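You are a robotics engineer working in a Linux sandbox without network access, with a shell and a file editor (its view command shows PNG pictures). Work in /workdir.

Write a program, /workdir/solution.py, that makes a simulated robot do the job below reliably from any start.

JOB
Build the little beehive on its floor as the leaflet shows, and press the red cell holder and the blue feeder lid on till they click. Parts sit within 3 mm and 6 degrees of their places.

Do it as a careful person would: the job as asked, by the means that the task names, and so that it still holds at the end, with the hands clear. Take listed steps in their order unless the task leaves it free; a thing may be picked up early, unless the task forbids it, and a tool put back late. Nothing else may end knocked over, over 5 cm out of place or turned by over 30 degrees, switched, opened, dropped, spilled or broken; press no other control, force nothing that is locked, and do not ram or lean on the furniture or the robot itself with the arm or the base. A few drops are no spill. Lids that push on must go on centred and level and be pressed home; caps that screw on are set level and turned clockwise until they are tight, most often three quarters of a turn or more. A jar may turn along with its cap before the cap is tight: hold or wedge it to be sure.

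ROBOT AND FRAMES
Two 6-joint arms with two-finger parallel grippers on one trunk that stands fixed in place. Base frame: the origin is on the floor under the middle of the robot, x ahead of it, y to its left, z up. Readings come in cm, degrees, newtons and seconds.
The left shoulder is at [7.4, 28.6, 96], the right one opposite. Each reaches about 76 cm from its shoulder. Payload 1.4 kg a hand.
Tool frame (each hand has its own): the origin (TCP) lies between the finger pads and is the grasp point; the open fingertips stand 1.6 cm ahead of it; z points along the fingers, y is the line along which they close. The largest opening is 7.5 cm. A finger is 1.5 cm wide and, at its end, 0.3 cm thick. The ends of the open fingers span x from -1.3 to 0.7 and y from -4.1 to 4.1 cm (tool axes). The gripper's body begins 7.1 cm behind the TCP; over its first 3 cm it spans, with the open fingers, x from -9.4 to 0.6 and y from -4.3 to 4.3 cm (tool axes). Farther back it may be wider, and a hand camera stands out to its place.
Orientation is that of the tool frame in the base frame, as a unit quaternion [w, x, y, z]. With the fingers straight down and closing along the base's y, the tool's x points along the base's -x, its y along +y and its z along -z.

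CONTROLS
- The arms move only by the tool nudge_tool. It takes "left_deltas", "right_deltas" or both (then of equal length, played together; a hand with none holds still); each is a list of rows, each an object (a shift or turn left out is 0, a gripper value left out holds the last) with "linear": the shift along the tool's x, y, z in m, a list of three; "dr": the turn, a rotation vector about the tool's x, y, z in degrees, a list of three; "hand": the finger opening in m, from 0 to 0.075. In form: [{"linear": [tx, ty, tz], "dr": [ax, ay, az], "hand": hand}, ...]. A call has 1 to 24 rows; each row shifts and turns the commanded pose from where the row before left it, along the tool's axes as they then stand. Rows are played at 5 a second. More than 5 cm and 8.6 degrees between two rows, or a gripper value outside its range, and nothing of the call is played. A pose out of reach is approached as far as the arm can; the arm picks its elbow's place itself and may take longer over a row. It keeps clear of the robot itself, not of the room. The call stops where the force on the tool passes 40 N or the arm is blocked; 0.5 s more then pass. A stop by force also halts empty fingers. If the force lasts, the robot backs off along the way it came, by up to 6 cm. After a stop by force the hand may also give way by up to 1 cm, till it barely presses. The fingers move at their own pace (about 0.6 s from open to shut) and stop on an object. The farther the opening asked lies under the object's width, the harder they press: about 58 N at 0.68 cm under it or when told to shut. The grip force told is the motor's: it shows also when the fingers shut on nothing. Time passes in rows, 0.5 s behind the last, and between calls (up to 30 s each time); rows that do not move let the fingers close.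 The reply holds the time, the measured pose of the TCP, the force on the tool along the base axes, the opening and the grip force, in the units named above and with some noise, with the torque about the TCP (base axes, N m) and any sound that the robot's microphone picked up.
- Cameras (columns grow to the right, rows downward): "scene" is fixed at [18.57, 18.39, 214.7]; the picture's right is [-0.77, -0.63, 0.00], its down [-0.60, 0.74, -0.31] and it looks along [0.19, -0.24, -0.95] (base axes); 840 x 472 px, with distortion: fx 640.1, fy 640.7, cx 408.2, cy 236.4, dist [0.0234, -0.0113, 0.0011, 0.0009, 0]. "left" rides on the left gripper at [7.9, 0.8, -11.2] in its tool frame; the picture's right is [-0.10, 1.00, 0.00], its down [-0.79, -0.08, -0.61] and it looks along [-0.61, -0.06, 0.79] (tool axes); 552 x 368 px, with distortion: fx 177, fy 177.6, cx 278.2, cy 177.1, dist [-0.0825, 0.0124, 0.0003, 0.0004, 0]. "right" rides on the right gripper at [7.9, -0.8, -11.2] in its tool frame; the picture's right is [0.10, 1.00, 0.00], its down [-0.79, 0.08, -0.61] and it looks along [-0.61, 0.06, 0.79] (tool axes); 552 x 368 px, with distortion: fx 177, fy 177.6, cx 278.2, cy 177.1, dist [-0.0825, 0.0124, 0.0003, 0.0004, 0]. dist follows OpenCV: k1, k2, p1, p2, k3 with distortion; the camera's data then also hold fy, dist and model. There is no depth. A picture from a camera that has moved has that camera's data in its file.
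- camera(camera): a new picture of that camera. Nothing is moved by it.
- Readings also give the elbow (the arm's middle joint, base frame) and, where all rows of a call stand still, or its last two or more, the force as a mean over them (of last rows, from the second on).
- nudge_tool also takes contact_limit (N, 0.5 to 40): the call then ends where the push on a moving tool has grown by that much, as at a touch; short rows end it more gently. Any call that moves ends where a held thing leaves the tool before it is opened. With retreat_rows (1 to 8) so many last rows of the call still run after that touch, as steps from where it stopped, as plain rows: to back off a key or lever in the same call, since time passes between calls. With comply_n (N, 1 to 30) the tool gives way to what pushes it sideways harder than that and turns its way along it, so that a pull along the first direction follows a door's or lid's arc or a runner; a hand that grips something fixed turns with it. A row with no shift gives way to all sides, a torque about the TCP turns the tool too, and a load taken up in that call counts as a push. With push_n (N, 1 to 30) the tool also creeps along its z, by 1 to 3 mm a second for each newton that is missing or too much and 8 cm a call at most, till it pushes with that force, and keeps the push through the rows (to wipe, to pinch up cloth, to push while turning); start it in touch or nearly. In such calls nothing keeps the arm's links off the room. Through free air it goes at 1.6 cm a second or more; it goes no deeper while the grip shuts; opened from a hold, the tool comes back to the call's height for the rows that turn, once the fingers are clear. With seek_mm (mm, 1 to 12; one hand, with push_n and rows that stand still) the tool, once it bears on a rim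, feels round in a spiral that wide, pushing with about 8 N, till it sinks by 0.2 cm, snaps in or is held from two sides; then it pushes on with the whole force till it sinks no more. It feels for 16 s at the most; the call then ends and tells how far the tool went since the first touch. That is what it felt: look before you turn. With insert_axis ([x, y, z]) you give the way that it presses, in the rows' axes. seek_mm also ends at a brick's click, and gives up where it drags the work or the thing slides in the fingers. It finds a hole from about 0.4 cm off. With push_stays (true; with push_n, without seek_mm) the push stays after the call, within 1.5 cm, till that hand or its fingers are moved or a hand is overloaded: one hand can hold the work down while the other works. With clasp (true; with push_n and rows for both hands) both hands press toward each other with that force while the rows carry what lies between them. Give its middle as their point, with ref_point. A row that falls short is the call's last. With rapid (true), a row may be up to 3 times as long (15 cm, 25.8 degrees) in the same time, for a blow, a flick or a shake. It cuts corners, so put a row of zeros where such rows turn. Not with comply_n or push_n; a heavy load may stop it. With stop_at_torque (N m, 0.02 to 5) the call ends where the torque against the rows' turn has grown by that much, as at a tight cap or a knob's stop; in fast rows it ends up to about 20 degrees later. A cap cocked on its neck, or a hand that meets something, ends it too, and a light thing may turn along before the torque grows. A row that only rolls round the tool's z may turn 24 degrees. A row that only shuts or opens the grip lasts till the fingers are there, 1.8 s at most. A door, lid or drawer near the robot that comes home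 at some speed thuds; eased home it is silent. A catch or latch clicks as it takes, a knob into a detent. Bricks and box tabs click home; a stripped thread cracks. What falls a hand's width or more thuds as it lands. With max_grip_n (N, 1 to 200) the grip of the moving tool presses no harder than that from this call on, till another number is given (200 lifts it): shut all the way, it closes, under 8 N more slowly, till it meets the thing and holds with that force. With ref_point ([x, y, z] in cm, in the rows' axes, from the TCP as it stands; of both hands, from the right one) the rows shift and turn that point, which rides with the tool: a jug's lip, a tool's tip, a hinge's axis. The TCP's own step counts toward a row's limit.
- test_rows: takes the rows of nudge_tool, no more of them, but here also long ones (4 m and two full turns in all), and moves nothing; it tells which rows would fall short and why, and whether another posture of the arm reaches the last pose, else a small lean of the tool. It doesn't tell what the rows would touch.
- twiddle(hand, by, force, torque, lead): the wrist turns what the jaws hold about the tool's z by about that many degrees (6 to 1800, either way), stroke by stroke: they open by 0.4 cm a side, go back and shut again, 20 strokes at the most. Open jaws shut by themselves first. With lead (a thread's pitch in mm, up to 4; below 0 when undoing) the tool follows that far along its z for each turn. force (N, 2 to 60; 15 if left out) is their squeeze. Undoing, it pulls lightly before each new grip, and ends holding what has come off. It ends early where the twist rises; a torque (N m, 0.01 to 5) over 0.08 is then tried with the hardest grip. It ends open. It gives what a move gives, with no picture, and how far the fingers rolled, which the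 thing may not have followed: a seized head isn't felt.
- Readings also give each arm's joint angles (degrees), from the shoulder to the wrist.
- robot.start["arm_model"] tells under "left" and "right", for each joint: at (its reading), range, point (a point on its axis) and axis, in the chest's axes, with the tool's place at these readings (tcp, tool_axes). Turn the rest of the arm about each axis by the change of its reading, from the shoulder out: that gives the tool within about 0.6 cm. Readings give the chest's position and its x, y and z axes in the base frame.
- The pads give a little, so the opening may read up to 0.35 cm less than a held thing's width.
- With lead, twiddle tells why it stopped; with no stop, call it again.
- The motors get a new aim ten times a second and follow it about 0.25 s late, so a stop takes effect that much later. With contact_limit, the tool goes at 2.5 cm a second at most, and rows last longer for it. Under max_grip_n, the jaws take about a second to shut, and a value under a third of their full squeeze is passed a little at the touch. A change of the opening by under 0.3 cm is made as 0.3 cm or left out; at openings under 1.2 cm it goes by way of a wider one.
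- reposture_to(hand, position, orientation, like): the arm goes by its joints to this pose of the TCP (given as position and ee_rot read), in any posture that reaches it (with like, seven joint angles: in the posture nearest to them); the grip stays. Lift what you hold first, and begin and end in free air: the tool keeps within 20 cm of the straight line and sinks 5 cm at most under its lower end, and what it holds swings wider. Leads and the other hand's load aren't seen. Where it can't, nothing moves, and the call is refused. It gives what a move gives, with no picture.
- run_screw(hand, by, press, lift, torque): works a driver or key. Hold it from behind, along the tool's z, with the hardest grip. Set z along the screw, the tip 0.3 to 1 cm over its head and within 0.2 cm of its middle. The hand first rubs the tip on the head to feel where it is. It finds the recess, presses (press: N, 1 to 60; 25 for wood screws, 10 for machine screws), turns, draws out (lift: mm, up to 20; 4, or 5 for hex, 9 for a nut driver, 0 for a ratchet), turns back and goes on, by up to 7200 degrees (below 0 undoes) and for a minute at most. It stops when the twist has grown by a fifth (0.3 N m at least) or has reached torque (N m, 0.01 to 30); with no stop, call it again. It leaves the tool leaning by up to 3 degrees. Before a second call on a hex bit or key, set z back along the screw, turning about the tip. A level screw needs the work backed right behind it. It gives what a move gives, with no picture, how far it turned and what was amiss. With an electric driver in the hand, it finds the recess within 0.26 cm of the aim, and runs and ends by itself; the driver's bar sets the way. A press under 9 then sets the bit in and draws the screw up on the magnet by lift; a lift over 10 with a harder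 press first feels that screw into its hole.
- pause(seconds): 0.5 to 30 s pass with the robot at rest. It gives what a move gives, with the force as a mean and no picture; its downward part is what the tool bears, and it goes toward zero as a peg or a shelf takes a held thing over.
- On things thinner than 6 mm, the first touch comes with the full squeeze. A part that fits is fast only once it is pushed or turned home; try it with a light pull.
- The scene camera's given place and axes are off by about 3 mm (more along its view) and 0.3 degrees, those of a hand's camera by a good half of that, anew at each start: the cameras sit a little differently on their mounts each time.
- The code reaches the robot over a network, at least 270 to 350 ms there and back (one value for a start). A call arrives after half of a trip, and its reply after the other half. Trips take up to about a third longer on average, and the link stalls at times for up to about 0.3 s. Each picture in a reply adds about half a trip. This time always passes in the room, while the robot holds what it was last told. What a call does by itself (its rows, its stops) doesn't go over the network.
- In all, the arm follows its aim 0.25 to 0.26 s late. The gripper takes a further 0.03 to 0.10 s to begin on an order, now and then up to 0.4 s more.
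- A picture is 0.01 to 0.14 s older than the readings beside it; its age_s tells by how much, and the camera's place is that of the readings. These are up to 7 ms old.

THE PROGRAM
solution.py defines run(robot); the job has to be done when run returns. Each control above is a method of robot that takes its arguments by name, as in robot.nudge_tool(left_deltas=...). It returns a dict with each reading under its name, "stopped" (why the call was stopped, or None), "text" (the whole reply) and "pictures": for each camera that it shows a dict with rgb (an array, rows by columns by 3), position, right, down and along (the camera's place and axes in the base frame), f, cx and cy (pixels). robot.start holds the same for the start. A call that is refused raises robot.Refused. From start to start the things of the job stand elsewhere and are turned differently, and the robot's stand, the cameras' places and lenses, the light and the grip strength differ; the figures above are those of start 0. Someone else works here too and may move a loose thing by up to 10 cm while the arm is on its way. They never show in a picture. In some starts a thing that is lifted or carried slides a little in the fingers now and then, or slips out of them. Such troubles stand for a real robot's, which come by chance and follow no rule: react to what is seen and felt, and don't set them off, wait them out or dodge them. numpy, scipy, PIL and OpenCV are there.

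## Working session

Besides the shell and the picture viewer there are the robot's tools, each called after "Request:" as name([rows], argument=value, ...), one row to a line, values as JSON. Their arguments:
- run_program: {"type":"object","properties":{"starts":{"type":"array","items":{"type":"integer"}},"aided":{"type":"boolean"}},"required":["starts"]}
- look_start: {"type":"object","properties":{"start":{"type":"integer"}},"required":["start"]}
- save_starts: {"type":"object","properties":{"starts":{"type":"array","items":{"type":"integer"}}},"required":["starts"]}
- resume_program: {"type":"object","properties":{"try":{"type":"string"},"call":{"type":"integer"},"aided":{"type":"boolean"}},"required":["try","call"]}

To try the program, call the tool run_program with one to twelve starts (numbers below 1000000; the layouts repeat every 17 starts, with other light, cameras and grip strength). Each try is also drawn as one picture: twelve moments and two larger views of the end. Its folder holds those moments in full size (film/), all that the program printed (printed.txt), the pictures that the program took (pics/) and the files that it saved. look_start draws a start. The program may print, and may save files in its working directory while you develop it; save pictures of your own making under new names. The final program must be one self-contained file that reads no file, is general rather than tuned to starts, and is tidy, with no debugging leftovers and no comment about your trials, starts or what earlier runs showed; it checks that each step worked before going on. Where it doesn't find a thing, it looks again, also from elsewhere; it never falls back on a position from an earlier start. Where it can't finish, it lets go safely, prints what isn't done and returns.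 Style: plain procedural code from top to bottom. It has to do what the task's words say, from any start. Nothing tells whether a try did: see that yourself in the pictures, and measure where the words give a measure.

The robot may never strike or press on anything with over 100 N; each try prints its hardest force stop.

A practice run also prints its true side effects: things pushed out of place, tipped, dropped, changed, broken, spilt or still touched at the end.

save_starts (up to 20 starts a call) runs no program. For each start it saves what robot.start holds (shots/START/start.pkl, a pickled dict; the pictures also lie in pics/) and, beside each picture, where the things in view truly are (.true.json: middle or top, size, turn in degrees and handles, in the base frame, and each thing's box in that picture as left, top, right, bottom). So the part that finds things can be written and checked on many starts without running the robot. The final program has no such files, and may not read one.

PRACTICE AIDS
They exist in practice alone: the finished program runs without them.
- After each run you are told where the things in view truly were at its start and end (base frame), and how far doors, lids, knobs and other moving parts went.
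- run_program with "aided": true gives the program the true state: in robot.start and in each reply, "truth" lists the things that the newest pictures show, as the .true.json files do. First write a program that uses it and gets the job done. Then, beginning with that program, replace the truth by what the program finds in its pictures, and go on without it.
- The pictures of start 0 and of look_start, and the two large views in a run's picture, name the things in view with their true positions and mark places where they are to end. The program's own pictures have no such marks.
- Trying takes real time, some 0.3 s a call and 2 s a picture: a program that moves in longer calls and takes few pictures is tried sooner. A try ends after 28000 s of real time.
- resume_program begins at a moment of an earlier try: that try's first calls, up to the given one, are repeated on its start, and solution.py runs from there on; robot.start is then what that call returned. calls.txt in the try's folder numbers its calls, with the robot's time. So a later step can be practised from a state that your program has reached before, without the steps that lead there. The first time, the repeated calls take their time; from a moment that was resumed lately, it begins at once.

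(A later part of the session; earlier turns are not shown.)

```bash
cd /workdir; cat src/k_job.py dev/hook.py dev/e10.py dev/core.py dev/blk.py dev/show.py
```

```text
# ---------------------------------------------------------------------------------------------------- picking, placing

HOVER = 4.5         # above a grasp
POISE = 0.45        # above a rim


def pick(robot, name, goal):
    """Takes a part up, in a grasp that also suits the goal."""
    plan = plan_grasp(name, goal)
    if not plan:
        raise Trouble(f"no hand can take the {name}")
    hand, grasp, sunk = plan["hand"], plan["grasp"], WORLD[name]["parent"] is not None
    approach = askew(grasp, *plan["slant"])
    go_to(robot, hand, shifted(z=HOVER) @ where(name) @ approach, plan["opening"])
    for height, scale in ((2.2, 1), (0, 0.3)):
        look(robot, [hand], rest_spreads(name, scale))
        glide(robot, hand, shifted(z=height) @ where(name) @ approach, twist=0.7)
    off = step_between(where(name) @ approach, where(hand)) * (1, 0, 1, 0, 1, 0)
    set_grip(robot, hand, 0)
    if abs(ARMS[hand]["opening"] - plan["width"] + 0.1) > 0.5:
        set_grip(robot, hand, plan["opening"])
        raise Trouble(f"the fingers missed the {name}")
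    put(name, where(hand) @ inverse(grasp @ stepped(off)), hand)
    ARMS[hand]["width"] = plan["width"]
    lift(robot, hand, max(3.5, sunk * (PARTS[name]["lift"] + 1.5)), gently=sunk)
    look(robot, [hand], {name: slip_spread(name, 1 + np.abs(plan["slant"]).sum() / 20)})


def holder_of(name):
    return WORLD[name]["parent"] if WORLD[name]["parent"] in HANDS else None


def nearest_turn(name, goal):
    """The goal, turned so that the part, which looks the same then, has the least turning left to do."""
    turn = yaw_of(inverse(goal) @ where(name))
    return goal @ turned(z=turn - wrapped(turn, 1e-3 if PARTS[name]["round"] else 360 / len(PARTS[name]["turns"])))


def tool_for(name, frame):
    """The pose of the tool that brings the part it holds to this pose."""
    return frame @ inverse(WORLD[name]["pose"])


def miss_of(name, frame, goal):
    """How far a part at this pose is from the goal: sideways and upward, each at the worst of its ends."""
    reach, key = SHAPES[name]["high"] * (1, 1, 0), PARTS[name]["key"]
    ends = key + corners((-1, 1), (-1, 1), (0,)) * reach * (0.7 if PARTS[name]["round"] else 1)
    off = into(nearest_turn(name, goal), carried(frame, ends)) - ends
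    return length(off.mean(axis=0)[:2] if PARTS[name]["round"] else off[:, :2]).max(), off[:, 2].max()


def carry_over(robot, name, goal):
    """Carries a held part to above the goal, turned as suits the arm best. Returns how far above."""
    part, hand = PARTS[name], holder_of(name)
    tools, height = tool_for(name, goal @ part["turns"]), max(part["lift"], 1.5) + 2
    costs = strain(hand, tools) + strain(hand, shifted(z=height) @ tools) / 2
    costs += [crowding(tool, ARMS[hand]["width"] + 0.6, others_than(name)) for tool in tools]
    go_to(robot, hand, shifted(z=height) @ tools[costs.argmin()])
    return height


def let_go(robot, name, carrier):
    """Opens the hand as far as there is room, and lifts it off the part."""
    hand = holder_of(name)
    put(name, where(name), carrier)
    width = ARMS[hand]["width"]
    gap = next((gap for gap in (2.2, 1.4, 1.0) if hand_room(where(hand), width + gap, others_than(name)) > 0.1), 0.6)
    set_grip(robot, hand, width + gap)
    lift(robot, hand, HOVER)


def set_down(robot, name, spot):
    """Takes a part to a pose on the table."""
    if spot is None:
        raise Trouble(f"there is no room for the {name}")
    if not holder_of(name):
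        pick(robot, name, spot)
    hand = holder_of(name)
    carry_over(robot, name, spot)
    look(robot, [hand], {name: slip_spread(name, 1)})
    goal = tool_for(name, nearest_turn(name, spot))
    glide(robot, hand, shifted(z=0.5) @ goal, twist=1.0, within=0.5)
    sink(robot, hand, shifted(z=-0.3) @ goal, twist=1.0)
    let_go(robot, name, None)
    put(name, shifted(*where(name)[:2, 3], TABLE) @ turned(z=yaw_of(where(name))))
    look(robot, [hand], rest_spreads(name, 0.6))


# ----------------------------------------------------------------------------------------------------------- building

def watch(robot, name, scale=0.4):
    """Looks with both hands' cameras at a held part and at what it is to go on."""
    look(robot, HANDS, {name: slip_spread(name, scale), **carrier_spreads(PARTS[name]["carrier"], scale)})


def key_point(name):
    return carried(WORLD[name]["pose"], PARTS[name]["key"])


def twist_of(name):
    return 3.0 if PARTS[name]["round"] else 2.5 / SHAPES[name]["high"][:2].max()


def over_seat(name, height, offset=(0, 0)):
    """The tool's pose with the held part so far off its seat."""
    return tool_for(name, shifted(*offset, height) @ nearest_turn(name, seat_of(name)))


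def shoulder_turn(name, drop):
    """The change of the shoulder alone that lowers a held part by drop. No other move is as steady."""
    return -drop / point_rates(holder_of(name), key_point(name))[2, 1] * SHOULDER


def height_of(name):
    """How far a part is above its seat."""
    return (carried(where(name), PARTS[name]["key"]) - carried(seat_of(name), PARTS[name]["key"]))[2]


def miss_at_rim(name, rim, offset):
    """How far aside a held part would pass the rim if the shoulder lowered it."""
    hand = holder_of(name)
    tool = true_tool(hand, ARMS[hand]["joints"] + shoulder_turn(name, height_of(name) - rim))
    return miss_of(name, tool @ WORLD[name]["pose"], shifted(*offset) @ seat_of(name))[0]


def poise(robot, name, rim, offset):
    """Brings a held part to just above a rim, where the shoulder alone will take it in."""
    hand = holder_of(name)
    for _ in range(5):
        if miss_at_rim(name, rim, offset) < 0.065 and height_of(name) < rim + POISE + 0.35:
            return
        rates = point_rates(hand, key_point(name))
        rates[:2] -= np.outer(rates[:2, 1] / rates[2, 1], rates[2])
        rates /= np.array([0.03, 0.03, 0.16, 1.0, 1.0, twist_of(name)])[:, None]
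        wanted = joints_to_read(hand, over_seat(name, rim, offset)) + shoulder_turn(name, -POISE) - ARMS[hand]["joints"]
        creep(robot, hand, best_change(hand, rates, wanted, run_up=True), run_up=True)


def pass_rim(robot, name, rim):
    """Lines a held part up over a rim and lowers it past; where it catches, it tries again a little aside."""
    hand, part = holder_of(name), PARTS[name]
    for attempt in range(6):
        offset = 0.05 * max(attempt - 1, 0) ** 0.7 * np.array([np.cos(2.4 * attempt), np.sin(2.4 * attempt)])
        if attempt or height_of(name) > rim + POISE + 0.5:
            glide(robot, hand, over_seat(name, rim + POISE + 0.25), key_point(name), twist_of(name), 0.35)
            watch(robot, name)
        for _ in range(4):
            poise(robot, name, rim, offset)
            watch(robot, name)
            if miss_at_rim(name, rim, offset) < 0.09:
                break
        creep(robot, hand, shoulder_turn(name, height_of(name) - rim + 0.5), free=False)
        watch(robot, name)
        aside, above = miss_of(name, where(name), seat_of(name))
        if above < rim - 0.12 or part["clicks"] and aside < 0.15:
            return
    raise Trouble(f"the {name} won't go in")


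def press_home(robot, name):
    """Presses a held part down, harder and harder, till it clicks. Returns whether it did."""
    hand = holder_of(name)
    try:
        for force in (9, 15, 20, 25, 29, 32, 35):
            if not HEARD:
                bear_down(robot, hand, force)
    except Trouble:
        if not holder_of(name):
            raise
    bear_down(robot, hand, 0)
    return bool(HEARD)


def build_in(robot, name):
    """Takes a part to its seat in the hive, and makes sure that it sits there."""
    part = PARTS[name]
    if not holder_of(name):
        if not plan_grasp(name, seat_of(name)):
            set_down(robot, name, choose_spot(name, where("floor")))
        pick(robot, name, seat_of(name))
    hand = holder_of(name)
    height = carry_over(robot, name, seat_of(name))
    travel(robot, other_hand(hand), plan_watch(hand, name, height), 7.5)
    watch(robot, name, 1)
    if part["lift"] > part["rims"][0] + 3:
        for height in (part["lift"] + 0.8, (part["lift"] + part["rims"][0]) / 2 + 1):
            glide(robot, hand, over_seat(name, height), WORLD[name]["pose"][:3, 3], twist_of(name))
            watch(robot, name)
    HEARD.clear()
    for rim in part["rims"]:
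        pass_rim(robot, name, rim)
    sink(robot, hand, over_seat(name, 0), key_point(name), twist_of(name))
    clicked = part["clicks"] and press_home(robot, name)
    let_go(robot, name, part["carrier"])
    look(robot, HANDS, rest_spreads(name, 1))
    aside, above = miss_of(name, where(name), seat_of(name))
    if not clicked and (part["clicks"] or aside > 0.35 or above > 0.3):
        raise Trouble(f"the {name} doesn't sit right")
    seat = nearest_turn(name, seat_of(name))
    put(name, seat @ stepped(step_between(seat, where(name)) * (1, 1, 0, 0, 0, 1)), part["carrier"])
    BUILT.append(name)


def prepare_site(robot):
    """Puts the floor where both arms can work on it, after setting aside the small parts that lie there."""
    site, in_way = choose_site()
    for name in in_way:
        set_down(robot, name, choose_spot(name, site))
    if not np.allclose(site, where("floor"), atol=0.3):
        set_down(robot, "floor", site)


def back_off(robot):
    """Raises the hands clear of everything, with what they hold."""
    for hand in HANDS:
        bear_down(robot, hand, 0)
        for step in range(4):
            if not is_clear(hand):
                lift(robot, hand, 3.5, gently=step == 0)


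def run(robot):
    wake_arms(robot)
    survey(robot, list(SURE), 2)
    prepared, troubled, setbacks = False, False, []
    while len(BUILT) < len(ORDER):
        name = ORDER[len(BUILT)]
        try:
            if troubled or not {"floor", name} <= set(things()):
                back_off(robot)
                survey(robot, ["floor", name])
            for lost in {"floor", name} - set(things()):
                raise Trouble(f"the {lost} can't be found")
            for held in set(held_by("left") + held_by("right")) - {name}:
                set_down(robot, held, choose_spot(held, where("floor")))
            if not prepared:
                prepare_site(robot)
            prepared, troubled = True, False
            build_in(robot, name)
        except (Trouble, robot.Refused) as trouble:
            troubled = True
            setbacks.append(name)
            print("Setback:", trouble)
            if setbacks.count(name) > 5:
                print("Not done:", ", ".join(ORDER[len(BUILT):]))
                break
    for hand in HANDS:
        park(robot, hand)


# ---- development hooks
import pickle, time, copy, traceback
np.set_printoptions(precision=2, suppress=True, linewidth=200)
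LOG = []; DEV = {'truth': {}, 'call': 0, 'pics': [], 't': 0, 'cpu': time.process_time(), 'max': 4, 'n': 0}
_TN={'hive floor':'floor','floor grille':'grille','entrance block':'block','brood box':'box','dummy board':'dummy','crown board':'crown','feeder dish':'dish','feeder cup':'cup','hive roof':'roof','queen cell holder':'holder','feeder lid':'lid','frame stand':'stand'}
_txt = open('trace.txt', 'w')
def say(*a):
    print(f"[{DEV['call']} {DEV['t']:.0f}s]", *a, file=_txt, flush=True)
_STD = ('t:', 'left_', 'right_', 'chest ', 'left joints', 'right joints')
class Spy:
    def __init__(s, r): s.r = r; s.start = r.start; s.Refused = r.Refused
    def __getattr__(s, k):
        def f(**kw):
            DEV['call'] += 1
            try: r = getattr(s.r, k)(**kw)
            except s.Refused as e: say('REFUSED', k, e); raise
            if r.get('truth'): DEV['truth'] = r['truth']
            if k == 'camera':
                c = kw['camera']; DEV['pics'].append((DEV['call'], c, {a: b for a, b in r['pictures'][c].items() if a != 'rgb'}))
            elif k == 'test_rows':
                if 'short' in r['text'] and any('short' in a for a in r): say('TEST', r['text'][:400])
            else:
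                DEV['t'] = r.get('t', DEV['t']); DEV['reply'] = r
                LOG.append(('call', DEV['call'], k, {a: b for a, b in r.items() if a not in ('text', 'pictures', 'truth')}, {h: ARMS[h]['command'] for h in HANDS}))
                if r['stopped']: say('STOPPED', k, r['stopped'])
                for l in r['text'].split('\n'):
                    if l.strip() and not l.startswith(_STD) and 'stops so far' not in l: say('TEXT', l[:300])
            return r
        return f
def _state(): return copy.deepcopy((WORLD, ARMS, TABLE_TINT, BUILT))
def _wrap(name, after):
    f = globals()[name]
    def g(*a, **k):
        r = f(*a, **k); after(r, *a, **k); return r
    globals()[name] = g
_fit_views = fit_views
def fit_views(views, spreads, bold=1):
    s0 = _state(); t = time.process_time(); fit = _fit_views(views, spreads, bold); t = time.process_time() - t
    LOG.append(('look', DEV['call'], DEV['pics'][-len(views):], s0, _state(), spreads, fit, DEV['truth'], bold))
    out = f'look{"" if bold == 1 else " BOLD" + str(bold)} {t:.1f}s all {overall(fit):.2f}'
    for h in HANDS:
        d = step_between(s0[0][h]['pose'], where(h))
        if np.abs(d).max() > 1e-6: out += f' {h[0]}:{length(d[:3]):.2f},{length(d[3:]):.1f}'
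    for n in spreads:
        d = step_between(s0[0][n]['pose'], WORLD[n]['pose']); c = colour_seen(views, n)
        out += f' | {n} n{fit[n][0]} s{fit[n][1]:.2f} c{c[1]:.2f} e{evidence(views, fit, n):.2f} d{length(d[:3]):.2f},{length(d[3:]):.1f}'
        if n in PARTS and PARTS[n]['carrier'] in things() and n not in BUILT:
            e = step_between(nearest_turn(n, seat_of(n)) @ shifted(*PARTS[n]['key']), where(n) @ shifted(*PARTS[n]['key']))
            if length(e[:2]) < 3: out += f' MISS {e}'
    say(out); return fit
_creep = creep
def creep(robot, hand, change, free=True, run_up=False):
    b = copy.deepcopy(ARMS[hand]); r = _creep(robot, hand, change, free, run_up); c = ARMS[hand]
    LOG.append(('creep', DEV['call'], hand, change, b, copy.deepcopy(c), free, run_up))
    J = jacobian(hand, b['joints'])[:3]
    say('   creep', hand[0], 'RU' * run_up, 'ask', J @ change, 'got', J @ (c['joints'] - b['joints']), 'dq', change, 'err', c['joints'] - b['joints'] - change); return r
_wrap('find', lambda r, v, n: say('find', n, len(v), f'{r:.2f}', where(n)[:3, 3], f'{yaw_of(where(n)):.0f}'))
_wrap('plan_grasp', lambda r, n, g, *a, **k: say('plan', n, r and (r['hand'], f"{r['cost']:.1f} pitch {180 - tilt_of(r['grasp']):.0f} open {r['opening']} {r['slant']}")))
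_wrap('choose_site', lambda r: say('site', r[0][:3, 3], yaw_of(r[0]), r[1]))
_wrap('travel', lambda r, ro, h, g, *a, **k: say('travel', h, np.round(g), 'err', ARMS[h]['joints'] - g))
_wrap('set_grip', lambda r, ro, h, o, *a, **k: say('grip', h, o, ARMS[h]['opening'], DEV['reply'][h + '_grasp_force']))
_wrap('bear_down', lambda r, ro, h, f: say('bear', f, r[h + '_contact_force'], where(h)[:3, 3]))
_wrap('poise', lambda r, ro, n, rim, o: say(f'poised {n} miss {miss_at_rim(n, rim, o):.3f} h {height_of(n) - rim:.2f}'))
_wrap('survey', lambda r, *a, **k: LOG.append(('ground', DEV['call'], copy.deepcopy(GROUND), _state())))
_wrap('stay_put', lambda r, ro, h, re: say('RESYNC', h))
def _done(tag):
    def f(r, ro, n=None, *a, **k):
        say(f'=== {tag} {n} {r}')
        if tag == 'build_in': pickle.dump(LOG, open('log.pkl', 'wb'))
    return f
for _n in ('pick', 'pass_rim', 'press_home', 'set_down', 'build_in'): _wrap(_n, _done(_n))
class _Abort(Exception): pass
def _trouble(self, *a):
    Exception.__init__(self, *a); say('TROUBLE', *a); DEV['n'] += 1
Trouble.__init__ = _trouble
_back_off = back_off
def back_off(robot):
    if DEV['n'] > DEV['max']: raise _Abort()
    pickle.dump(LOG, open('log.pkl', 'wb'))
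    _back_off(robot)
_run = run
def run(robot):
    try: _run(Spy(robot))
    except _Abort: print('aborted')
    except Exception: say(traceback.format_exc()); print(traceback.format_exc()[-600:])
    pickle.dump(LOG, open('log.pkl', 'wb')); print('built', len(BUILT), 'cpu', round(time.process_time() - DEV['cpu']))
DEV['max'] = 12; DEV['fails'] = []
_bi = build_in
def build_in(robot, name):
    if DEV['fails'].count(name) >= 3 and not holder_of(name):
        say('SKIP', name); print('SKIP', name)
        if name in ('box', 'crown', 'dish'): raise _Abort()
        BUILT.append(name); return
    try: _bi(robot, name)
    except Trouble as e:
        DEV['fails'].append(name); raise
_sv10 = survey
def survey(robot, wanted, least=1):
    _sv10(robot, wanted, least)
    if BUILT or DEV['n']:
        name = ORDER[len(BUILT)]
        if name not in things():
            say('SKIP lost', name); print('SKIP lost', name)
            if name in ('box', 'crown', 'dish', 'roof'): raise _Abort()
            SURE.pop(name); ORDER.remove(name); raise Trouble('skipped')
import sys,glob,pickle,json,time
sys.path.insert(0,'/workdir/dev')
for f in sorted(glob.glob('/workdir/src/*.py')): exec(compile(open(f).read(),f,'exec'))
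np.set_printoptions(precision=2,suppress=True,linewidth=170)
TN={'hive floor':'floor','floor grille':'grille','entrance block':'block','brood box':'box','dummy board':'dummy','crown board':'crown','feeder dish':'dish','feeder cup':'cup','hive roof':'roof','queen cell holder':'holder','feeder lid':'lid','frame stand':'stand'}
def truth(th):
    out={};k=0
    for t in th:
        n=TN.get(t['name'])
        if t['name']=='comb frame': k+=1;n=f'frame {k}'
        if n is None: continue
        out[n]=shifted(*t['centre'][:2],t['foot_top_z'][0])@turned(z=t['yaw'])@shifted(y=1.5*(n=='floor'))
    return out
def draw(view,names,sc=2,flip=True):
    im=cv2.resize(view['image'].astype(np.uint8)[...,::-1],None,fx=sc,fy=sc,interpolation=cv2.INTER_CUBIC)
    for n,(p,a) in visible_edges(view,names).items():
        for u in project(view,carried(where(n),p))[0]:
            cv2.circle(im,tuple(np.rint(((u+.5)*sc-.5)*8).astype(int).tolist()),5,(255,0,255),-1,cv2.LINE_AA,3)
    return np.ascontiguousarray(im[::-1,::-1]) if flip and 'scene' not in view['camera'] else im
def save(ims,nc,name='s'):
    H=max(i.shape[0] for i in ims);W=max(i.shape[1] for i in ims)
    ims=[np.pad(i,((0,H-i.shape[0]),(0,W-i.shape[1]),(0,0))) for i in ims]
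    while len(ims)%nc: ims.append(ims[0]*0)
    cv2.imwrite(f'/workdir/v/{name}.png',np.vstack([np.hstack(ims[i:i+nc]) for i in range(0,len(ims),nc)]))
def setarm(r,st):
    for h in HANDS:
        ARMS[h].update(joints=read_joints(r,h),opening=r[h+'_opening']);put(h,tool_at(h,ARMS[h]['joints']))
        WORLD[h+' camera']={'parent':h,'pose':inverse(tool_at(h,read_joints(st,h)))@camera_pose(st['pictures'][h])}
    put('scene camera',camera_pose(st['pictures']['scene']))
def plot(series,title='',W=300,H=220):
    im=np.full((H,W,3),255,np.uint8);lo=min(np.min(s) for s in series);hi=max(np.max(s) for s in series)+1e-6;n=max(len(s) for s in series)
    for s,c in zip(series,[(0,0,0),(0,0,255),(255,0,0),(0,160,0),(200,0,200),(0,140,255)]):
        P=np.c_[10+np.arange(len(s))*(W-20)/max(1,n-1),H-10-(np.array(s)-lo)/(hi-lo)*(H-35)].astype(np.int32)
        cv2.polylines(im,[P],False,c,1,cv2.LINE_AA)
        for p in P: cv2.circle(im,tuple(p.tolist()),1,c,-1)
    cv2.putText(im,f'{title} {lo:.2f}..{hi:.2f}',(5,15),0,.45,(0,0,0),1);cv2.rectangle(im,(0,0),(W-1,H-1),(128,128,128));return im
def load(s):
    WORLD.clear();put('nowhere',np.eye(4));st=pickle.load(open(f'/workdir/shots/{s}/start.pkl','rb'));setarm(st,st)
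    return st,truth(json.load(open(f'/workdir/shots/{s}/pics/000_scene.true.json'))['things'])
import copy
_LOGS={}
def getlog(run):
    if run not in _LOGS: _LOGS[run]=pickle.load(open(f'/workdir/runs/{run}/log.pkl','rb'))
    return _LOGS[run]
def looks(run): return [e for e in getlog(run) if e[0]=='look']
def restore(run,call,after=True):
    e=next(e for e in looks(run) if e[1]>=call);W,A=copy.deepcopy(e[4 if after else 3])[:2]
    WORLD.clear();WORLD.update(W)
    if len(e[3])>2: TABLE_TINT.update(e[4][2]);BUILT[:]=e[4][3]
    for g in getlog(run):
        if g[0]=='ground' and g[1]<=e[1]+3: GROUND.update(g[2])
    for h in HANDS: ARMS[h].clear();ARMS[h].update(A[h])
    V=[]
    for c,cam,meta in e[2]:
        f=picfile(run,c);assert cam in f;V.append(make_view(cam,{**meta,'rgb':cv2.imread(f)[...,::-1]}))
    return V,e
def crop(view,point,half=60,sc=5,names=None):
    u=np.rint(project(view,np.array([point],float))[0][0]).astype(int);out=[]
    for ns in ([],) if names is None else ([],names):
        im=np.pad(draw(view,ns,sc,False),((300*sc,)*2,(300*sc,)*2,(0,0)));x,y=(np.clip(u,-150,700)+300)*sc
        im=im[y-half*sc*3//4:y+half*sc*3//4,x-half*sc:x+half*sc];out.append(np.ascontiguousarray(im[::-1,::-1]) if 'scene' not in view['camera'] else im)
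    return out

_PF={}
def picfile(run,c):
    if run not in _PF:
        calls=[p[0] for e in looks(run) for p in e[2]]+[e[1] for e in getlog(run) if e[0]=='pic']
        allc=[int(l.split()[0]) for l in open(f'/workdir/runs/{run}/calls.txt') if l.split()[-1]=='camera' or 'camera' in l]
        fs=sorted((f for f in glob.glob(f'/workdir/runs/{run}/pics/*.png') if '/000_' not in f),key=lambda f:int(f.split('/')[-1].split('_')[0]))
        _PF[run]=dict(zip(allc[::-1],fs[::-1]))
    return _PF[run][c]
from core import *
import re
for run in sys.argv[1:]:
    T=open(f'/workdir/runs/{run}/trace.txt').read().split('\n')
    for l in T:
        m=re.match(r'\[(\d+) .*TROUBLE the (left|right) (hand is blocked|arm was hindered)',l)
        if not m: continue
        c=int(m.group(1));h=m.group(2)
        lk=[e for e in looks(run) if e[1]<=c]
        if not lk: continue
        try: V,e=restore(run,lk[-1][1])
        except Exception as ex: print(run,c,'??',ex);continue
        r=[x for x in getlog(run) if x[0]=='call' and x[1]<=c]
        if not r: continue
        r=r[-1][3]
        for hh in HANDS: ARMS[hh]['opening']=r[hh+'_opening'];assume(hh,read_joints(r,hh))
        P=hand_points(ARMS[h]['opening']);W=carried(where(h),P);out=[]
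        for n in things():
            if h in lineage(n): continue
            d=depth_outside(SHAPES[n],into(where(n),W));out.append((d.min(),n,P[d.argmin()]))
        o=other_hand(h)
        d=np.min([(into(f,W)@hl['planes'][:,:3].T+hl['planes'][:,3]).max(1) for hl,f in robot_hulls(o)],0);out.append((d.min(),'ARM',P[d.argmin()]))
        out.append((W[:,2].min()-TABLE,'table',P[W[:,2].argmin()]))
        out.sort(key=lambda x:x[0])
        print(run,c,m.group(3)[:10],h,held_by(h),np.round(ARMS[h]['joints']),'F',r[h+'_contact_force'],' '.join(f'{n}:{d:.2f}{np.round(p,1)}' for d,n,p in out[:2]))
"""show.py run call [call...] : overlays of the looks at these calls"""
from core import *
run=sys.argv[1];ims=[]
for c in sys.argv[2:]:
    V,e=restore(run,int(c))
    for v in V:
        if 'scene' in v['camera']: continue
        im=draw(v,others_than('leaflet'),2);cv2.putText(im,f"{e[1]} {v['camera']}",(10,25),0,.8,(255,255,255),2);ims.append(im)
save(ims,2)
```

```bash
cd /workdir; cat src/e_fit.py src/g_find.py
```

```text
# ------------------------------------------------------------------------------------- fitting the shapes to pictures

PROFILE_STEP = 0.5      # pixels between the samples across an edge
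EDGE_NOISE = 1.0        # pixels


def make_view(camera, picture):
    image = np.ascontiguousarray(picture["rgb"][..., :3], np.float32)
    lens = (picture["f"], picture.get("fy", picture["f"]), picture["cx"], picture["cy"], *picture.get("dist", [0] * 5))
    return {"camera": camera + " camera", "image": image, "soft": cv2.GaussianBlur(image, (0, 0), 0.6), "lens": lens}


def camera_pose(picture):
    axes = np.transpose([picture["right"], picture["down"], picture["along"]])
    return pose(picture["position"], Rotation.from_matrix(axes).as_matrix())


def project(view, points):
    """The pixels of points in the base frame, and whether they lie in the picture."""
    fx, fy, cx, cy, k1, k2, p1, p2, k3 = view["lens"]
    local = into(where(view["camera"]), points)
    depth = np.maximum(local[..., 2], 1e-3)
    x, y = np.clip(local[..., 0] / depth, -3, 3), np.clip(local[..., 1] / depth, -3, 3)
    square = x * x + y * y
    radial = 1 + square * (k1 + square * (k2 + square * k3))
    u = cx + fx * (x * radial + 2 * p1 * x * y + p2 * (square + 2 * x * x))
    v = cy + fy * (y * radial + 2 * p2 * x * y + p1 * (square + 2 * y * y))
    rows, columns = view["image"].shape[:2]
    inside = (local[..., 2] > 1) & (u > 2) & (u < columns - 3) & (v > 2) & (v < rows - 3)
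    return np.stack([u, v], axis=-1), inside & (square < 1.5 * (cx ** 2 + cy ** 2) / fx ** 2)


def colours_at(image, pixels):
    """The picture's values at rows of pixels."""
    return cv2.remap(image, pixels.astype(np.float32), None, cv2.INTER_CUBIC, borderMode=cv2.BORDER_REPLICATE)


def visible_edges(view, names):
    """The points on these bodies' edges that the view should show, each in its body's own frame."""
    eye = where(view["camera"])[:3, 3]
    edges = {}
    for name in names:
        frame = where(name)
        points, along = outline_of(OUTLINES[name], into(frame, eye))
        world = carried(frame, points)
        pixels, inside = project(view, world)
        run = length(project(view, world + along @ frame[:3, :3].T * 0.25)[0] - pixels)
        keep = np.flatnonzero(inside & (np.cumsum(np.minimum(run / 2, 1)) % 1 < run / 2))
        if name in SHAPES:
            keep = keep[~things_hide(view["camera"], world[keep], things())]
            keep = keep[~robot_hides(view["camera"], world[keep])]
        if len(keep):
            edges[name] = points[keep], along[keep]
    return edges


def measure_edges(view, edges, reach):
    """For each edge point: how its pixel moves across the edge, and the picture's edges within reach of it."""
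    world = np.vstack([carried(where(name), points) for name, (points, _) in edges.items()])
    along = np.vstack([along @ where(name)[:3, :3].T for name, (_, along) in edges.items()])
    pixels = project(view, world)[0]
    motion = np.stack([project(view, world + 0.01 * axis)[0] - pixels for axis in np.eye(3)], axis=-1) / 0.01
    tangent = unit(np.einsum("nij,nj->ni", motion, along))
    normal = tangent[:, ::-1] * (1, -1)
    offsets = np.arange(-reach - 1, reach + 1.1, PROFILE_STEP)
    across = pixels[:, None] + offsets[:, None] * normal[:, None]
    profile = sum(colours_at(view["soft"], across + shift * tangent[:, None]) for shift in (-1.2, 0, 1.2)) / 3
    slope = length(profile[:, 2:] - profile[:, :-2]) / (2 * PROFILE_STEP)
    before, middle, after = slope[:, :-2], slope[:, 1:-1], slope[:, 2:]
    contrast = middle / (length(profile[:, 2:-2]) + 50)
    quality = np.where((middle > before) & (middle >= after) & (contrast > 0.015), contrast / (contrast + 0.06), 0)
    exact = offsets[2:-2] + PROFILE_STEP * (after - before) / np.maximum(4 * middle - 2 * before - 2 * after, 1e-6)
    best = np.argsort(-quality, axis=1)[:, :max(3, int(reach * 0.6))]
    return {"camera": view["camera"], "world": world, "push": np.einsum("ni,nij->nj", normal, motion),
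            "owner": np.concatenate([[name] * len(points) for name, (points, _) in edges.items()]),
            "offset": np.take_along_axis(exact, best, 1), "quality": np.take_along_axis(quality, best, 1)}


def edge_rates(found, name):
    """How far each edge point moves across its edge, in pixels, for each unit of a step of this body."""
    frame = where(name)
    moved = [owner for owner in set(found["owner"]) if name in lineage(owner)]
    sign = np.isin(found["owner"], moved).astype(float) - (name in lineage(found["camera"]))
    push = found["push"] @ frame[:3, :3] * sign[:, None]
    return np.c_[push, np.radians(np.cross(into(frame, found["world"]), push))]


def nearest_edges(offset, quality, expected, gate):
    """For expected offsets, with any number of leading axes: the likeliest edge's offset and its weight."""
    weight = quality / (1 + ((offset - expected[..., None]) / gate) ** 2) ** 2
    best = weight.argmax(axis=-1)[..., None]
    return np.take_along_axis(offset + 0 * weight, best, -1)[..., 0], np.take_along_axis(weight, best, -1)[..., 0]


def lock_on(views, names, body, spread, tries=150):
    """Moves one body to the best of many local fits, begun at random within its spread."""
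    edges = [(view, visible_edges(view, names)) for view in views]
    edges = [(view, seen) for view, seen in edges if seen]
    rates = [edge_rates(measure_edges(view, seen, 2), body) * spread for view, seen in edges]
    if not edges or np.count_nonzero(length(np.vstack(rates))) < 12:
        return
    rates = np.vstack(rates)
    used = RANDOM.permutation(np.flatnonzero(length(rates)))[:400]
    reach = int(np.clip(2.5 * np.percentile(length(rates[used]), 80) + 3, 5, 30))
    found = [measure_edges(view, seen, reach) for view, seen in edges]
    offset, quality = (np.vstack([part[key] for part in found])[used] for key in ("offset", "quality"))
    rates = rates[used]
    grid = np.arange(-reach - 6, reach + 6.1, 0.25)
    squares = (rates[:, :, None] * rates[:, None]).reshape(-1, 36)
    steps = RANDOM.normal(size=(tries, 6)) * np.linspace(0, 1.4, tries)[:, None] ** 0.5
    for gate in (4.0, 2.5, 1.5):
        targets, weights = nearest_edges(offset, quality, grid[:, None] + 0 * offset[:, 0], gate)
        for _ in range(4):
            cells = np.clip(np.rint((steps @ rates.T - grid[0]) / 0.25), 0, len(grid) - 1).astype(int)
            target, weight = (np.take_along_axis(table, cells, 0) for table in (targets, weights))
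            normal = (weight @ squares).reshape(-1, 6, 6) + np.eye(6) * gate ** 2
            steps = np.linalg.solve(normal, ((weight * target) @ rates)[..., None])[..., 0]
    best = np.argmax(weight.sum(axis=1) - (0.3 + len(used) / 300) * np.sum(steps ** 2, axis=1))
    WORLD[body]["pose"] = WORLD[body]["pose"] @ stepped(steps[best] * spread)


def refine(views, names, spreads, expected):
    """Fits all bodies in spreads together, each held toward its expected pose. Returns for each name how many edge
    points should show and what share of them does."""
    bodies = list(spreads)
    scale = np.concatenate([spreads[body] for body in bodies])
    tally = {name: np.zeros(2) for name in names}
    for gates in ((2.0, 1.5, 1.2), (1.2, 1.0, 1.0, 1.0)):
        edges = [(view, visible_edges(view, names)) for view in views]
        found = [measure_edges(view, seen, 4) for view, seen in edges if seen]
        if not found:
            return {name: (0, 0.0) for name in names}
        rates = np.vstack([np.hstack([edge_rates(part, body) for body in bodies]) for part in found]) * scale
        offset, quality = (np.vstack([part[key] for part in found]) for key in ("offset", "quality"))
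        strayed = np.concatenate([step_between(expected[body], WORLD[body]["pose"]) for body in bodies]) / scale
        step = np.zeros(len(scale))
        for gate in gates:
            target, weight = nearest_edges(offset, quality, rates @ step, gate)
            weighted = rates.T * weight / EDGE_NOISE ** 2
            step = np.linalg.solve(weighted @ rates + np.eye(len(scale)), weighted @ target - strayed)
        for body, change in zip(bodies, (step * scale).reshape(-1, 6)):
            WORLD[body]["pose"] = WORLD[body]["pose"] @ stepped(change)
    owner = np.concatenate([part["owner"] for part in found])
    matched = ((np.abs(offset - (rates @ step)[:, None]) < 0.8) & (quality > 0)).any(axis=1)
    return {name: (np.sum(owner == name), matched[owner == name].sum() / max(1, np.sum(owner == name)))
            for name in names}


# ------------------------------------------------------------------------------------------------------ finding things
# A tint is (log red/green, log blue/green, log brightness), less that of the table. A colour runs from shade to light.

COLOURS = {"table": ((0.0, 0.0, -0.7), (0.0, 0.0, 0.2)), "grey": ((0.14, -0.16, -0.5), (0.11, -0.09, 0.5)),
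           "pine": ((0.36, -0.56, 0.1), (0.17, -0.26, 0.38)), "brown": ((0.52, -0.95, -1.2), (0.33, -0.42, -0.1)),
           "dark": ((0.55, -0.6, -1.8), (0.36, -0.25, -0.4)), "yellow": ((0.33, -1.3, -0.8), (0.19, -0.6, 0.25)),
           "sage": ((0.03, -0.43, -1.0), (0.04, -0.3, 0.25)), "green": ((-0.66, -0.7, -1.1), (-0.3, -0.42, 0.0)),
           "red": ((1.05, -0.2, -0.7), (0.55, -0.08, 0.05)), "blue": ((-0.38, 0.26, -0.6), (-0.13, 0.11, 0.15))}
PAINT = {"floor": ["brown"], "grille": ["grey"], "block": ["yellow"], "box": ["sage"], "dummy": ["dark"],
         "crown": ["pine"], "holder": ["red"], "dish": ["grey"], "cup": ["green"], "lid": ["blue"], "roof": ["grey"],
         "leaflet": ["grey"], "sheet": ["grey", "pine"], "stand": ["pine", "brown", "dark", "yellow"],
         **dict.fromkeys(FRAMES, ["pine", "yellow", "brown"])}
TABLE_TINT = {}
CELLS = corners(np.arange(10, 100), np.arange(-70, 70), (TABLE,))   # the table's plane, centimetre by centimetre
GROUND = {"bare": np.zeros(len(CELLS), bool), "seen": np.zeros(len(CELLS), bool)}


def tint_of(colours):
    logs = np.log(np.maximum(colours, 0) + 10)
    return np.stack([logs[..., 0] - logs[..., 1], logs[..., 2] - logs[..., 1], logs.mean(axis=-1)], axis=-1)


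def values_at(image, pixels):
    rows, columns = image.shape[:2]
    return image[np.clip(np.rint(pixels[..., 1]).astype(int), 0, rows - 1),
                 np.clip(np.rint(pixels[..., 0]).astype(int), 0, columns - 1)]


def learn_table_tint(view):
    """Takes the commonest bluish tint in the middle of the work area as the table's."""
    points = corners(np.arange(35, 70), np.arange(-40, 40), (TABLE,))
    pixels, inside = project(view, points)
    tints = tint_of(values_at(view["soft"], pixels[inside & ~robot_hides(view["camera"], points)]))
    blueness = tints[:, 1] - tints[:, 0]
    tint = np.median(tints[blueness >= np.percentile(blueness, 75)], axis=0)
    TABLE_TINT[view["camera"]] = np.median(tints[np.argsort(length((tints - tint)[:, :2]))[:len(tints) // 3]], axis=0)


def shares_of(view, colours):
    """For colours in a view: the share of each of COLOURS."""
    tints = (tint_of(colours) - TABLE_TINT[view["camera"]]).astype(np.float32)
    likely = []
    for ends in np.array(list(COLOURS.values()), np.float32):
        width = 0.035 + 0.1 * length(ends.mean(axis=0)[:2])
        scale = np.array([width, width, 0.3], np.float32)
        away, run = (tints - ends[0]) / scale, (ends[1] - ends[0]) / scale
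        away -= np.clip(away @ run / (run @ run), 0, 1)[..., None] * run
        likely.append((1 + np.sum(away * away, axis=-1) / 6) ** -4.5 / width ** 1.5)
    return np.stack(likely, axis=-1) / (sum(likely) + 0.15)[..., None]


def colour_shares(view):
    if "shares" not in view:
        view["shares"] = shares_of(view, view["soft"])
    return view["shares"]


def map_ground(view):
    """Notes which cells the view shows, and where it shows the bare table."""
    pixels, inside = project(view, CELLS)
    seen = inside & ~robot_hides(view["camera"], CELLS) & ~things_hide(view["camera"], CELLS, things())
    GROUND["seen"] |= seen
    GROUND["bare"] |= seen & (values_at(colour_shares(view), pixels)[:, 0] > 0.6)
    solid = cv2.morphologyEx(GROUND["bare"].reshape(90, -1).astype(np.uint8), cv2.MORPH_OPEN, np.ones((3, 3)))
    patches = cv2.connectedComponents(cv2.dilate(solid, np.ones((9, 9))))[1][solid > 0]
    GROUND["outline"] = ConvexHull(CELLS[solid.ravel() > 0][patches == np.bincount(patches).argmax(), :2]).equations


def off_table(points):
    """How far the points lie outside the part of the table that has been seen; below zero inside."""
    return np.max(points[..., :2] @ GROUND["outline"][:, :2].T + GROUND["outline"][:, 2], axis=-1)


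def points_inside(shape):
    points = RANDOM.uniform(shape["low"], shape["high"], (3000, 3))
    return points[depth_outside(shape, points) < -0.05][:120]


SOLIDS = {name: points_inside(shape) for name, shape in SHAPES.items()}


def paint_of(name):
    return np.isin(list(COLOURS), PAINT[name]).astype(np.float32)


def family(name):
    return [other for other in things() if name in lineage(other)]


def top_samples(name):
    """Points on top of a thing and of what it carries, with their paints, and pairs of low and high points just beside
    it. They are given in the base's axes, from the point on the table under its origin."""
    members = family(name)
    extent = np.vstack([carried(where(member), SHAPES[member]["points"]) for member in members])[:, :2]
    across, along = (np.arange(low - 1.5, high + 1.5, 0.25) for low, high in zip(extent.min(axis=0), extent.max(axis=0)))
    grid = corners(across, along, (TABLE,))
    sky = where(name)[:3, 3] + 5000 * UP
    hits = np.array([first_hit(SHAPES[member], into(where(member), sky), into(where(member), grid)) for member in members])
    height = np.maximum((sky[2] - TABLE) * (1 - hits.min(axis=0)), 0).astype(np.float32).reshape(len(across), -1)
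    near, far = (cv2.dilate(height, cv2.getStructuringElement(cv2.MORPH_ELLIPSE, (size, size))) for size in (5, 7))
    core = RANDOM.permutation(np.flatnonzero(cv2.erode(height, np.ones((3, 3))) > 0))[:60]
    ring = RANDOM.permutation(np.flatnonzero(~binary_fill_holes(near) & (far > 0)))[:40]
    grid -= (*where(name)[:2, 3], TABLE)
    heights = height.ravel()[core] * (RANDOM.uniform(0.2, 1, len(core)) if name == "box" else 1)
    return (grid[core] + np.outer(heights, UP), np.array([paint_of(members[i]) for i in hits.argmin(axis=0)[core]]),
            np.array([grid[ring], grid[ring] + np.outer(far.ravel()[ring], UP)]))


def open_pixels(view, names):
    """A map of where the picture shows neither the robot nor these things."""
    fx, fy, cx, cy, *distortion = view["lens"]
    rows, columns = view["image"].shape[:2]
    pixels = corners(np.arange(1.5, rows, 4), np.arange(1.5, columns, 4), (0,))[:, None, 1::-1].copy()
    rays = cv2.undistortPoints(pixels, np.array([[fx, 0, cx], [0, fy, cy], [0, 0, 1]]), np.array(distortion, float))
    eye = where(view["camera"])
    rays = np.c_[rays[:, 0], np.ones(len(rays))] @ eye[:3, :3].T
    points = eye[:3, 3] + rays * np.minimum((eye[2, 3] - TABLE) / np.maximum(-rays[:, 2], 1e-6), 400)[:, None]
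    hidden = robot_hides(view["camera"], points) | things_hide(view["camera"], points, names)
    return ~cv2.resize(hidden.reshape(len(np.arange(1.5, rows, 4)), -1).astype(np.uint8), (columns, rows)).astype(bool)


def colour_match(view, shown, samples, places):
    """For each place (x, y, turn): how well the colours on and beside the thing fit, and what share of it shows."""
    core, paints, ring = samples
    points, count = np.vstack([core, *ring]), len(core)
    flat = (points[:, :2] @ (1, 1j)) * np.exp(1j * np.radians(places[:, 2:])) + places[:, :2] @ [[1], [1j]]
    pixels, inside = project(view, np.dstack([flat.real, flat.imag, 0 * flat.real + points[:, 2] + TABLE]))
    seen, shares = inside & values_at(shown, pixels), values_at(colour_shares(view), pixels)
    on = np.sum(np.sum(shares[:, :count] * paints, axis=-1) * seen[:, :count], axis=1) / (seen[:, :count].sum(axis=1) + 1)
    beside = 0.7 * shares[:, count:] @ paints.mean(axis=0) + 0.3 * (1 - shares[:, count:, 0])
    beside = np.where(seen[:, count:], beside, 0.15).reshape(len(places), 2, -1)
    return on - beside.min(axis=1).mean(axis=1), seen[:, :count].mean(axis=1)


def joint_match(views, shown, samples, places):
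    """The colour match over several views; what shows only a little counts for less."""
    match, share = np.transpose([colour_match(*pair, samples, places) for pair in zip(views, shown)], (1, 0, 2))
    return np.sum(match * share, axis=0) / np.maximum(share.sum(axis=0), 0.7)


def candidates(views, shown, name, samples):
    """The places (x, y, turn) on the table that the colours speak for, for a thing that lies as it does now."""
    size = length(SHAPES[name]["high"] - SHAPES[name]["low"])
    spacing = min(0.5 + size / 12, 2.5)
    span = 1 if is_round(name) else 180 if is_upright(name) and name not in ("floor", "crown", "stand") else 360
    if name == "leaflet":
        places = corners(np.arange(50, 100, spacing), np.arange(-40, 25, spacing), (-100, -90, -80))
    else:
        places = corners(np.arange(12, 95, spacing), np.arange(-62, 56, spacing), np.arange(0, span, 22.5))
        places = places[off_table(places) < 3 - size / 5]
    few = samples[0][:16], samples[1][:16], samples[2][:, :6]
    places = places[np.argsort(-joint_match(views, shown, few, places))[:800]]
    for noise in (0.5, 0.4, 0.3, 0.2, 0.1):
        places = places[np.argsort(-joint_match(views, shown, samples, places))[:100]]
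        steps = RANDOM.normal(size=(7, len(places), 3)) * (spacing, spacing, 110 * spacing / size) * noise
        places = np.vstack([places, *(places + steps)])
    scores = joint_match(views, shown, samples, places)
    chosen = []
    for place in places[np.argsort(-scores)[:np.sum(scores > max(0.1, 0.6 * scores.max()))]]:
        if len(chosen) < 3 and all(length((place - other)[:2]) > 2 or abs(wrapped(place[2] - other[2], span)) > 12
                                   for other in chosen):
            chosen.append(place)
    return chosen + [place + 180 * UP for place in chosen[:1] if span == 360]


def is_upright(name):
    return tilt_of(where(name)) < 10


def is_round(name):
    return name in PARTS and PARTS[name]["round"] and is_upright(name)


def table_spread(name, shift, turn):
    """The spread of a thing that rests on the table."""
    if not is_upright(name):
        return np.array([shift] * 3 + [turn / 2] * 3)
    return np.array([shift, shift, 1e-3, 1e-3, 1e-3, 1e-3 if is_round(name) else turn])


def overall(fit, names=None):
    """The share of these bodies' edge points that a fit has matched."""
    counts, shares = np.transpose([fit[name] for name in names or fit])
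    return counts @ shares / (counts.sum() + 4)


def search(views, name, rest):
    """Looks all over the table for a thing that lies as in the pose rest. Returns a score and the best pose."""
    rest = shifted(*-rest[:2, 3]) @ rest
    put(name, rest)
    members, samples = family(name), top_samples(name)
    shown = [open_pixels(view, [other for other in things() if other not in members]) for view in views]
    best = 0.0, rest
    for x, y, turn in candidates(views, shown, name, samples):
        put(name, shifted(x, y) @ turned(z=turn) @ rest)
        for share in (1.0, 0.4):
            lock_on(views, members, name, table_spread(name, 0.6 * share, 5 * share))
        fit = refine(views, members, {name: table_spread(name, 0.5, 4)}, {name: where(name)})
        place = np.array([[*where(name)[:2, 3], yaw_of(where(name) @ inverse(rest))]])
        score = joint_match(views, shown, samples, place)[0] * overall(fit)
        best = max(best, (score, where(name)), key=lambda pair: pair[0])
    return best


def aim_by_colour(view, hand):
    """Turns a hand about its camera till the known things and the bare table show in their colours."""
    loose = [name for name in things() if WORLD[name]["parent"] is None]
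    samples = [top_samples(name) for name in loose]
    ground = CELLS[RANDOM.permutation(np.flatnonzero(GROUND["bare"] & (np.abs(CELLS[:, 1]) < 50)))[:400]]
    points = np.vstack([ground] + [core + (*where(name)[:2, 3], TABLE) for name, (core, _, _) in zip(loose, samples)])
    paints = np.vstack([np.tile(np.eye(len(COLOURS))[0], (len(ground), 1))] + [sample[1] for sample in samples])
    keep = ~things_hide(view["camera"], points + 0.1 * UP, things())
    eye, shown = where(view["camera"]), open_pixels(view, [])
    local, paints = into(eye, points[keep]), paints[keep]
    turns = np.zeros((1, 3))
    for noise, count in ((3.5, 1500), (1.0, 30), (0.4, 30)):
        turns = (turns[:, None] + RANDOM.normal(size=(len(turns), count, 3)) * noise).reshape(-1, 3)
        pixels, inside = project(view, carried(eye, local @ Rotation.from_rotvec(turns, degrees=True).as_matrix()))
        match = np.sum(values_at(colour_shares(view), pixels) * paints, axis=-1)
        scores = np.where(inside & values_at(shown, pixels), match, 0.55).mean(axis=1)
        turns = turns[np.argsort(-scores)[:15]]
    put(hand, eye @ turned(*turns[0]) @ inverse(WORLD[view["camera"]]["pose"]))
```

```bash
cd /workdir/runs; grep -v creep 014_start16/trace.txt | cut -c1-260 | sed -n '/plan block/,$p' | head -70
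```

```text
[62 140s] plan block None
[62 140s] plan block None
[62 140s] plan block None
[62 140s] plan block None
[62 140s] plan block None
[62 140s] plan block None
[62 140s] plan block None
[62 140s] plan block None
[62 140s] plan block None
[62 140s] plan block None
[62 140s] plan block ('right', '3.7 pitch 38 open 3.5999999999999996 (0, 0)')
[62 140s] plan block ('right', '3.7 pitch 38 open 3.5999999999999996 (0, 0)')
[64 147s] travel right [ 27.  35. 105.   8. -21. -32.] err [-0.3  -0.77  0.21  0.7   0.61  0.53]
[65 147s] look 0.3s all 0.82 r:0.55,0.7 | block n74 s1.00 c0.81 e0.95 d0.05,0.1
[68 153s] look 0.2s all 0.78 r:0.06,0.1 | block n74 s1.00 c0.57 e0.95 d0.02,0.1
[70 158s] grip right 0 1.11 58.4
[72 161s] look 0.2s all 0.79 r:0.05,0.1 | block n33 s0.91 c0.33 e0.75 d0.07,0.4
[72 161s] === pick block None
[75 171s] travel right [-18.  51.  76.  43. -37. -76.] err [ 0.21 -0.89  0.82  0.28  0.72  0.67]
[76 171s] look 0.4s all 0.76 r:0.16,0.6 | block n33 s0.94 c0.58 e0.87 d0.07,0.2
[81 183s] grip right 1.7999999999999998 1.8 0.1
[84 188s] look 0.3s all 0.76 r:0.05,0.2 | block n76 s0.99 c0.89 e0.94 d0.19,0.0
[84 188s] === set_down block None
[84 188s] plan holder None
[84 188s] plan holder None
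[84 188s] plan holder None
[84 188s] plan holder ('right', '3.2 pitch 8 open 5.199999999999999 (0, 0)')
[84 188s] plan holder ('right', '3.2 pitch 8 open 5.199999999999999 (0, 0)')
[86 196s] travel right [ 19.  48.  75.  51.  -3. -27.] err [ 0.03 -0.73  0.13  0.26 -1.03 -0.85]
[87 196s] look 0.4s all 0.85 r:0.14,0.5 | holder n98 s0.76 c0.97 e0.75 d0.06,0.0
[91 204s] look 0.3s all 0.83 r:0.09,0.1 | holder n100 s0.69 c0.94 e0.69 d0.03,0.0
[93 209s] grip right 0 2.64 57.2
[95 212s] look 0.3s all 0.83 r:0.03,0.0 | holder n59 s0.95 c0.86 e0.90 d0.45,2.7
[95 212s] === pick holder None
[98 222s] travel right [ 8. 51. 69. 51.  0.  7.] err [ 0.06 -0.79  0.06  0.45 -0.31 -0.52]
[99 222s] look 0.4s all 0.85 r:0.08,0.4 | holder n59 s0.98 c0.93 e0.93 d0.16,1.5
[104 235s] grip right 5.0 5.04 0.1
[107 241s] look 0.3s all 0.82 r:0.05,0.2 | holder n17 s0.94 c0.55 e0.84 d0.48,0.0
[107 241s] === set_down holder None
[107 241s] plan floor ('right', '2.1 pitch 45 open 3.4 (0, 0)')
[109 247s] travel right [30. 57. 66. 14. 14. 13.] err [-0.11 -0.77 -0.    0.92 -0.29 -0.35]
[110 247s] look 0.4s all 0.74 r:0.23,0.3 | floor n813 s0.80 c0.77 e0.80 d0.06,0.1
[114 255s] look 0.2s all 0.75 r:0.08,0.2 | floor n753 s0.74 c0.68 e0.74 d0.02,0.0
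[117 262s] grip right 0 0.97 58.1
[119 265s] look 0.3s all 0.75 r:0.14,0.4 | floor n577 s0.74 c0.73 e0.74 d0.09,0.3
[119 265s] === pick floor None
[122 274s] travel right [ 49.  33. 111.   2.  31.  37.] err [-0.29 -0.46 -0.1   1.18 -2.57  0.29]
[123 274s] look 0.5s all 0.80 r:0.23,0.5 | floor n582 s0.73 c0.73 e0.73 d0.08,0.3
[128 287s] grip right 3.2 3.17 0.0
[131 292s] look 0.3s all 0.80 r:0.04,0.2 | floor n791 s0.75 c0.75 e0.75 d0.14,0.2
[131 292s] === set_down floor None
[131 292s] plan grille ('left', '1.3 pitch 22 open 3.5 (0, 0)')
[131 292s] plan grille ('left', '1.3 pitch 22 open 3.5 (0, 0)')
[133 299s] travel left [-2. 53. 66. 37.  2. -2.] err [ 0.38 -0.24  0.1   1.12  0.65 -0.73]
[134 299s] look 0.3s all 0.70 l:0.35,0.5 | grille n175 s0.86 c0.93 e0.85 d0.15,0.1
[137 305s] look 0.2s all 0.66 l:0.06,0.2 | grille n175 s0.83 c0.78 e0.83 d0.02,0.1
[139 310s] grip left 0 1.09 58.0
[141 313s] look 0.2s all 0.68 l:0.17,0.2 | grille n142 s0.91 c0.72 e0.89 d0.09,0.9
[141 313s] === pick grille None
[143 320s] travel right [-15. -32. 110.  78.   0.   0.] err [-0.37 -0.14 -0.15 -0.53  0.57 -0.19]
[146 329s] travel left [-47.  49.  70.  44. -14. -44.] err [ 0.11 -0.67 -0.71  0.42  0.76  0.48]
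[148 334s] travel right [ -3.  41.  91.  42. -54.   0.] err [-0.1  -0.27  0.2  -0.17  1.33 -0.63]
[150 334s] look 1.6s all 0.82 l:0.47,0.9 r:0.42,0.5 | grille n287 s0.91 c0.85 e0.90 d0.08,1.1 MISS [-0.02 -0.28  5.93 -0.21  1.52 -0.74] | floor n1231 s0.80 c0.67 e0.80 d0.16,0.2
[154 342s] look 0.8s all 0.79 l:0.10,0.2 r:0.07,0.1 | grille n289 s0.91 c0.87 e0.90 d0.01,0.3 MISS [ 0.18  0.03  1.03 -0.63  0.04  0.  ] | floor n1097 s0.77 c0.67 e0.77 d0.03,0.1
[158 355s] poised grille miss 0.046 h 0.38
[160 355s] look 0.9s all 0.78 l:0.05,0.1 r:0.06,0.1 | grille n289 s0.85 c0.86 e0.84 d0.02,0.1 MISS [-0.11  0.08  0.95 -0.49  0.83 -0.22] | floor n1132 s0.76 c0.67 e0.76 d0.01,0.0
[163 359s] look 0.8s all 0.77 l:0.06,0.1 r:0.03,0.1 | grille n222 s0.92 c0.87 e0.91 d0.02,0.4 MISS [ 0.04 -0.09  0.19 -0.82 -0.04 -0.09] | floor n1164 s0.72 c0.69 e0.72 d0.00,0.0
[163 359s] === pass_rim grille None
[165 365s] grip left 3.3000000000000003 3.29 0.1
[169 370s] look 0.9s all 0.80 l:0.07,0.2 r:0.08,0.1 | floor n1243 s0.75 c0.69 e0.77 d0.03,0.0 | grille n322 s0.86 c0.91 e0.85 d0.07,1.2 MISS [ 0.03 -0.07  0.1   0.32 -0.59  0.  ]
```

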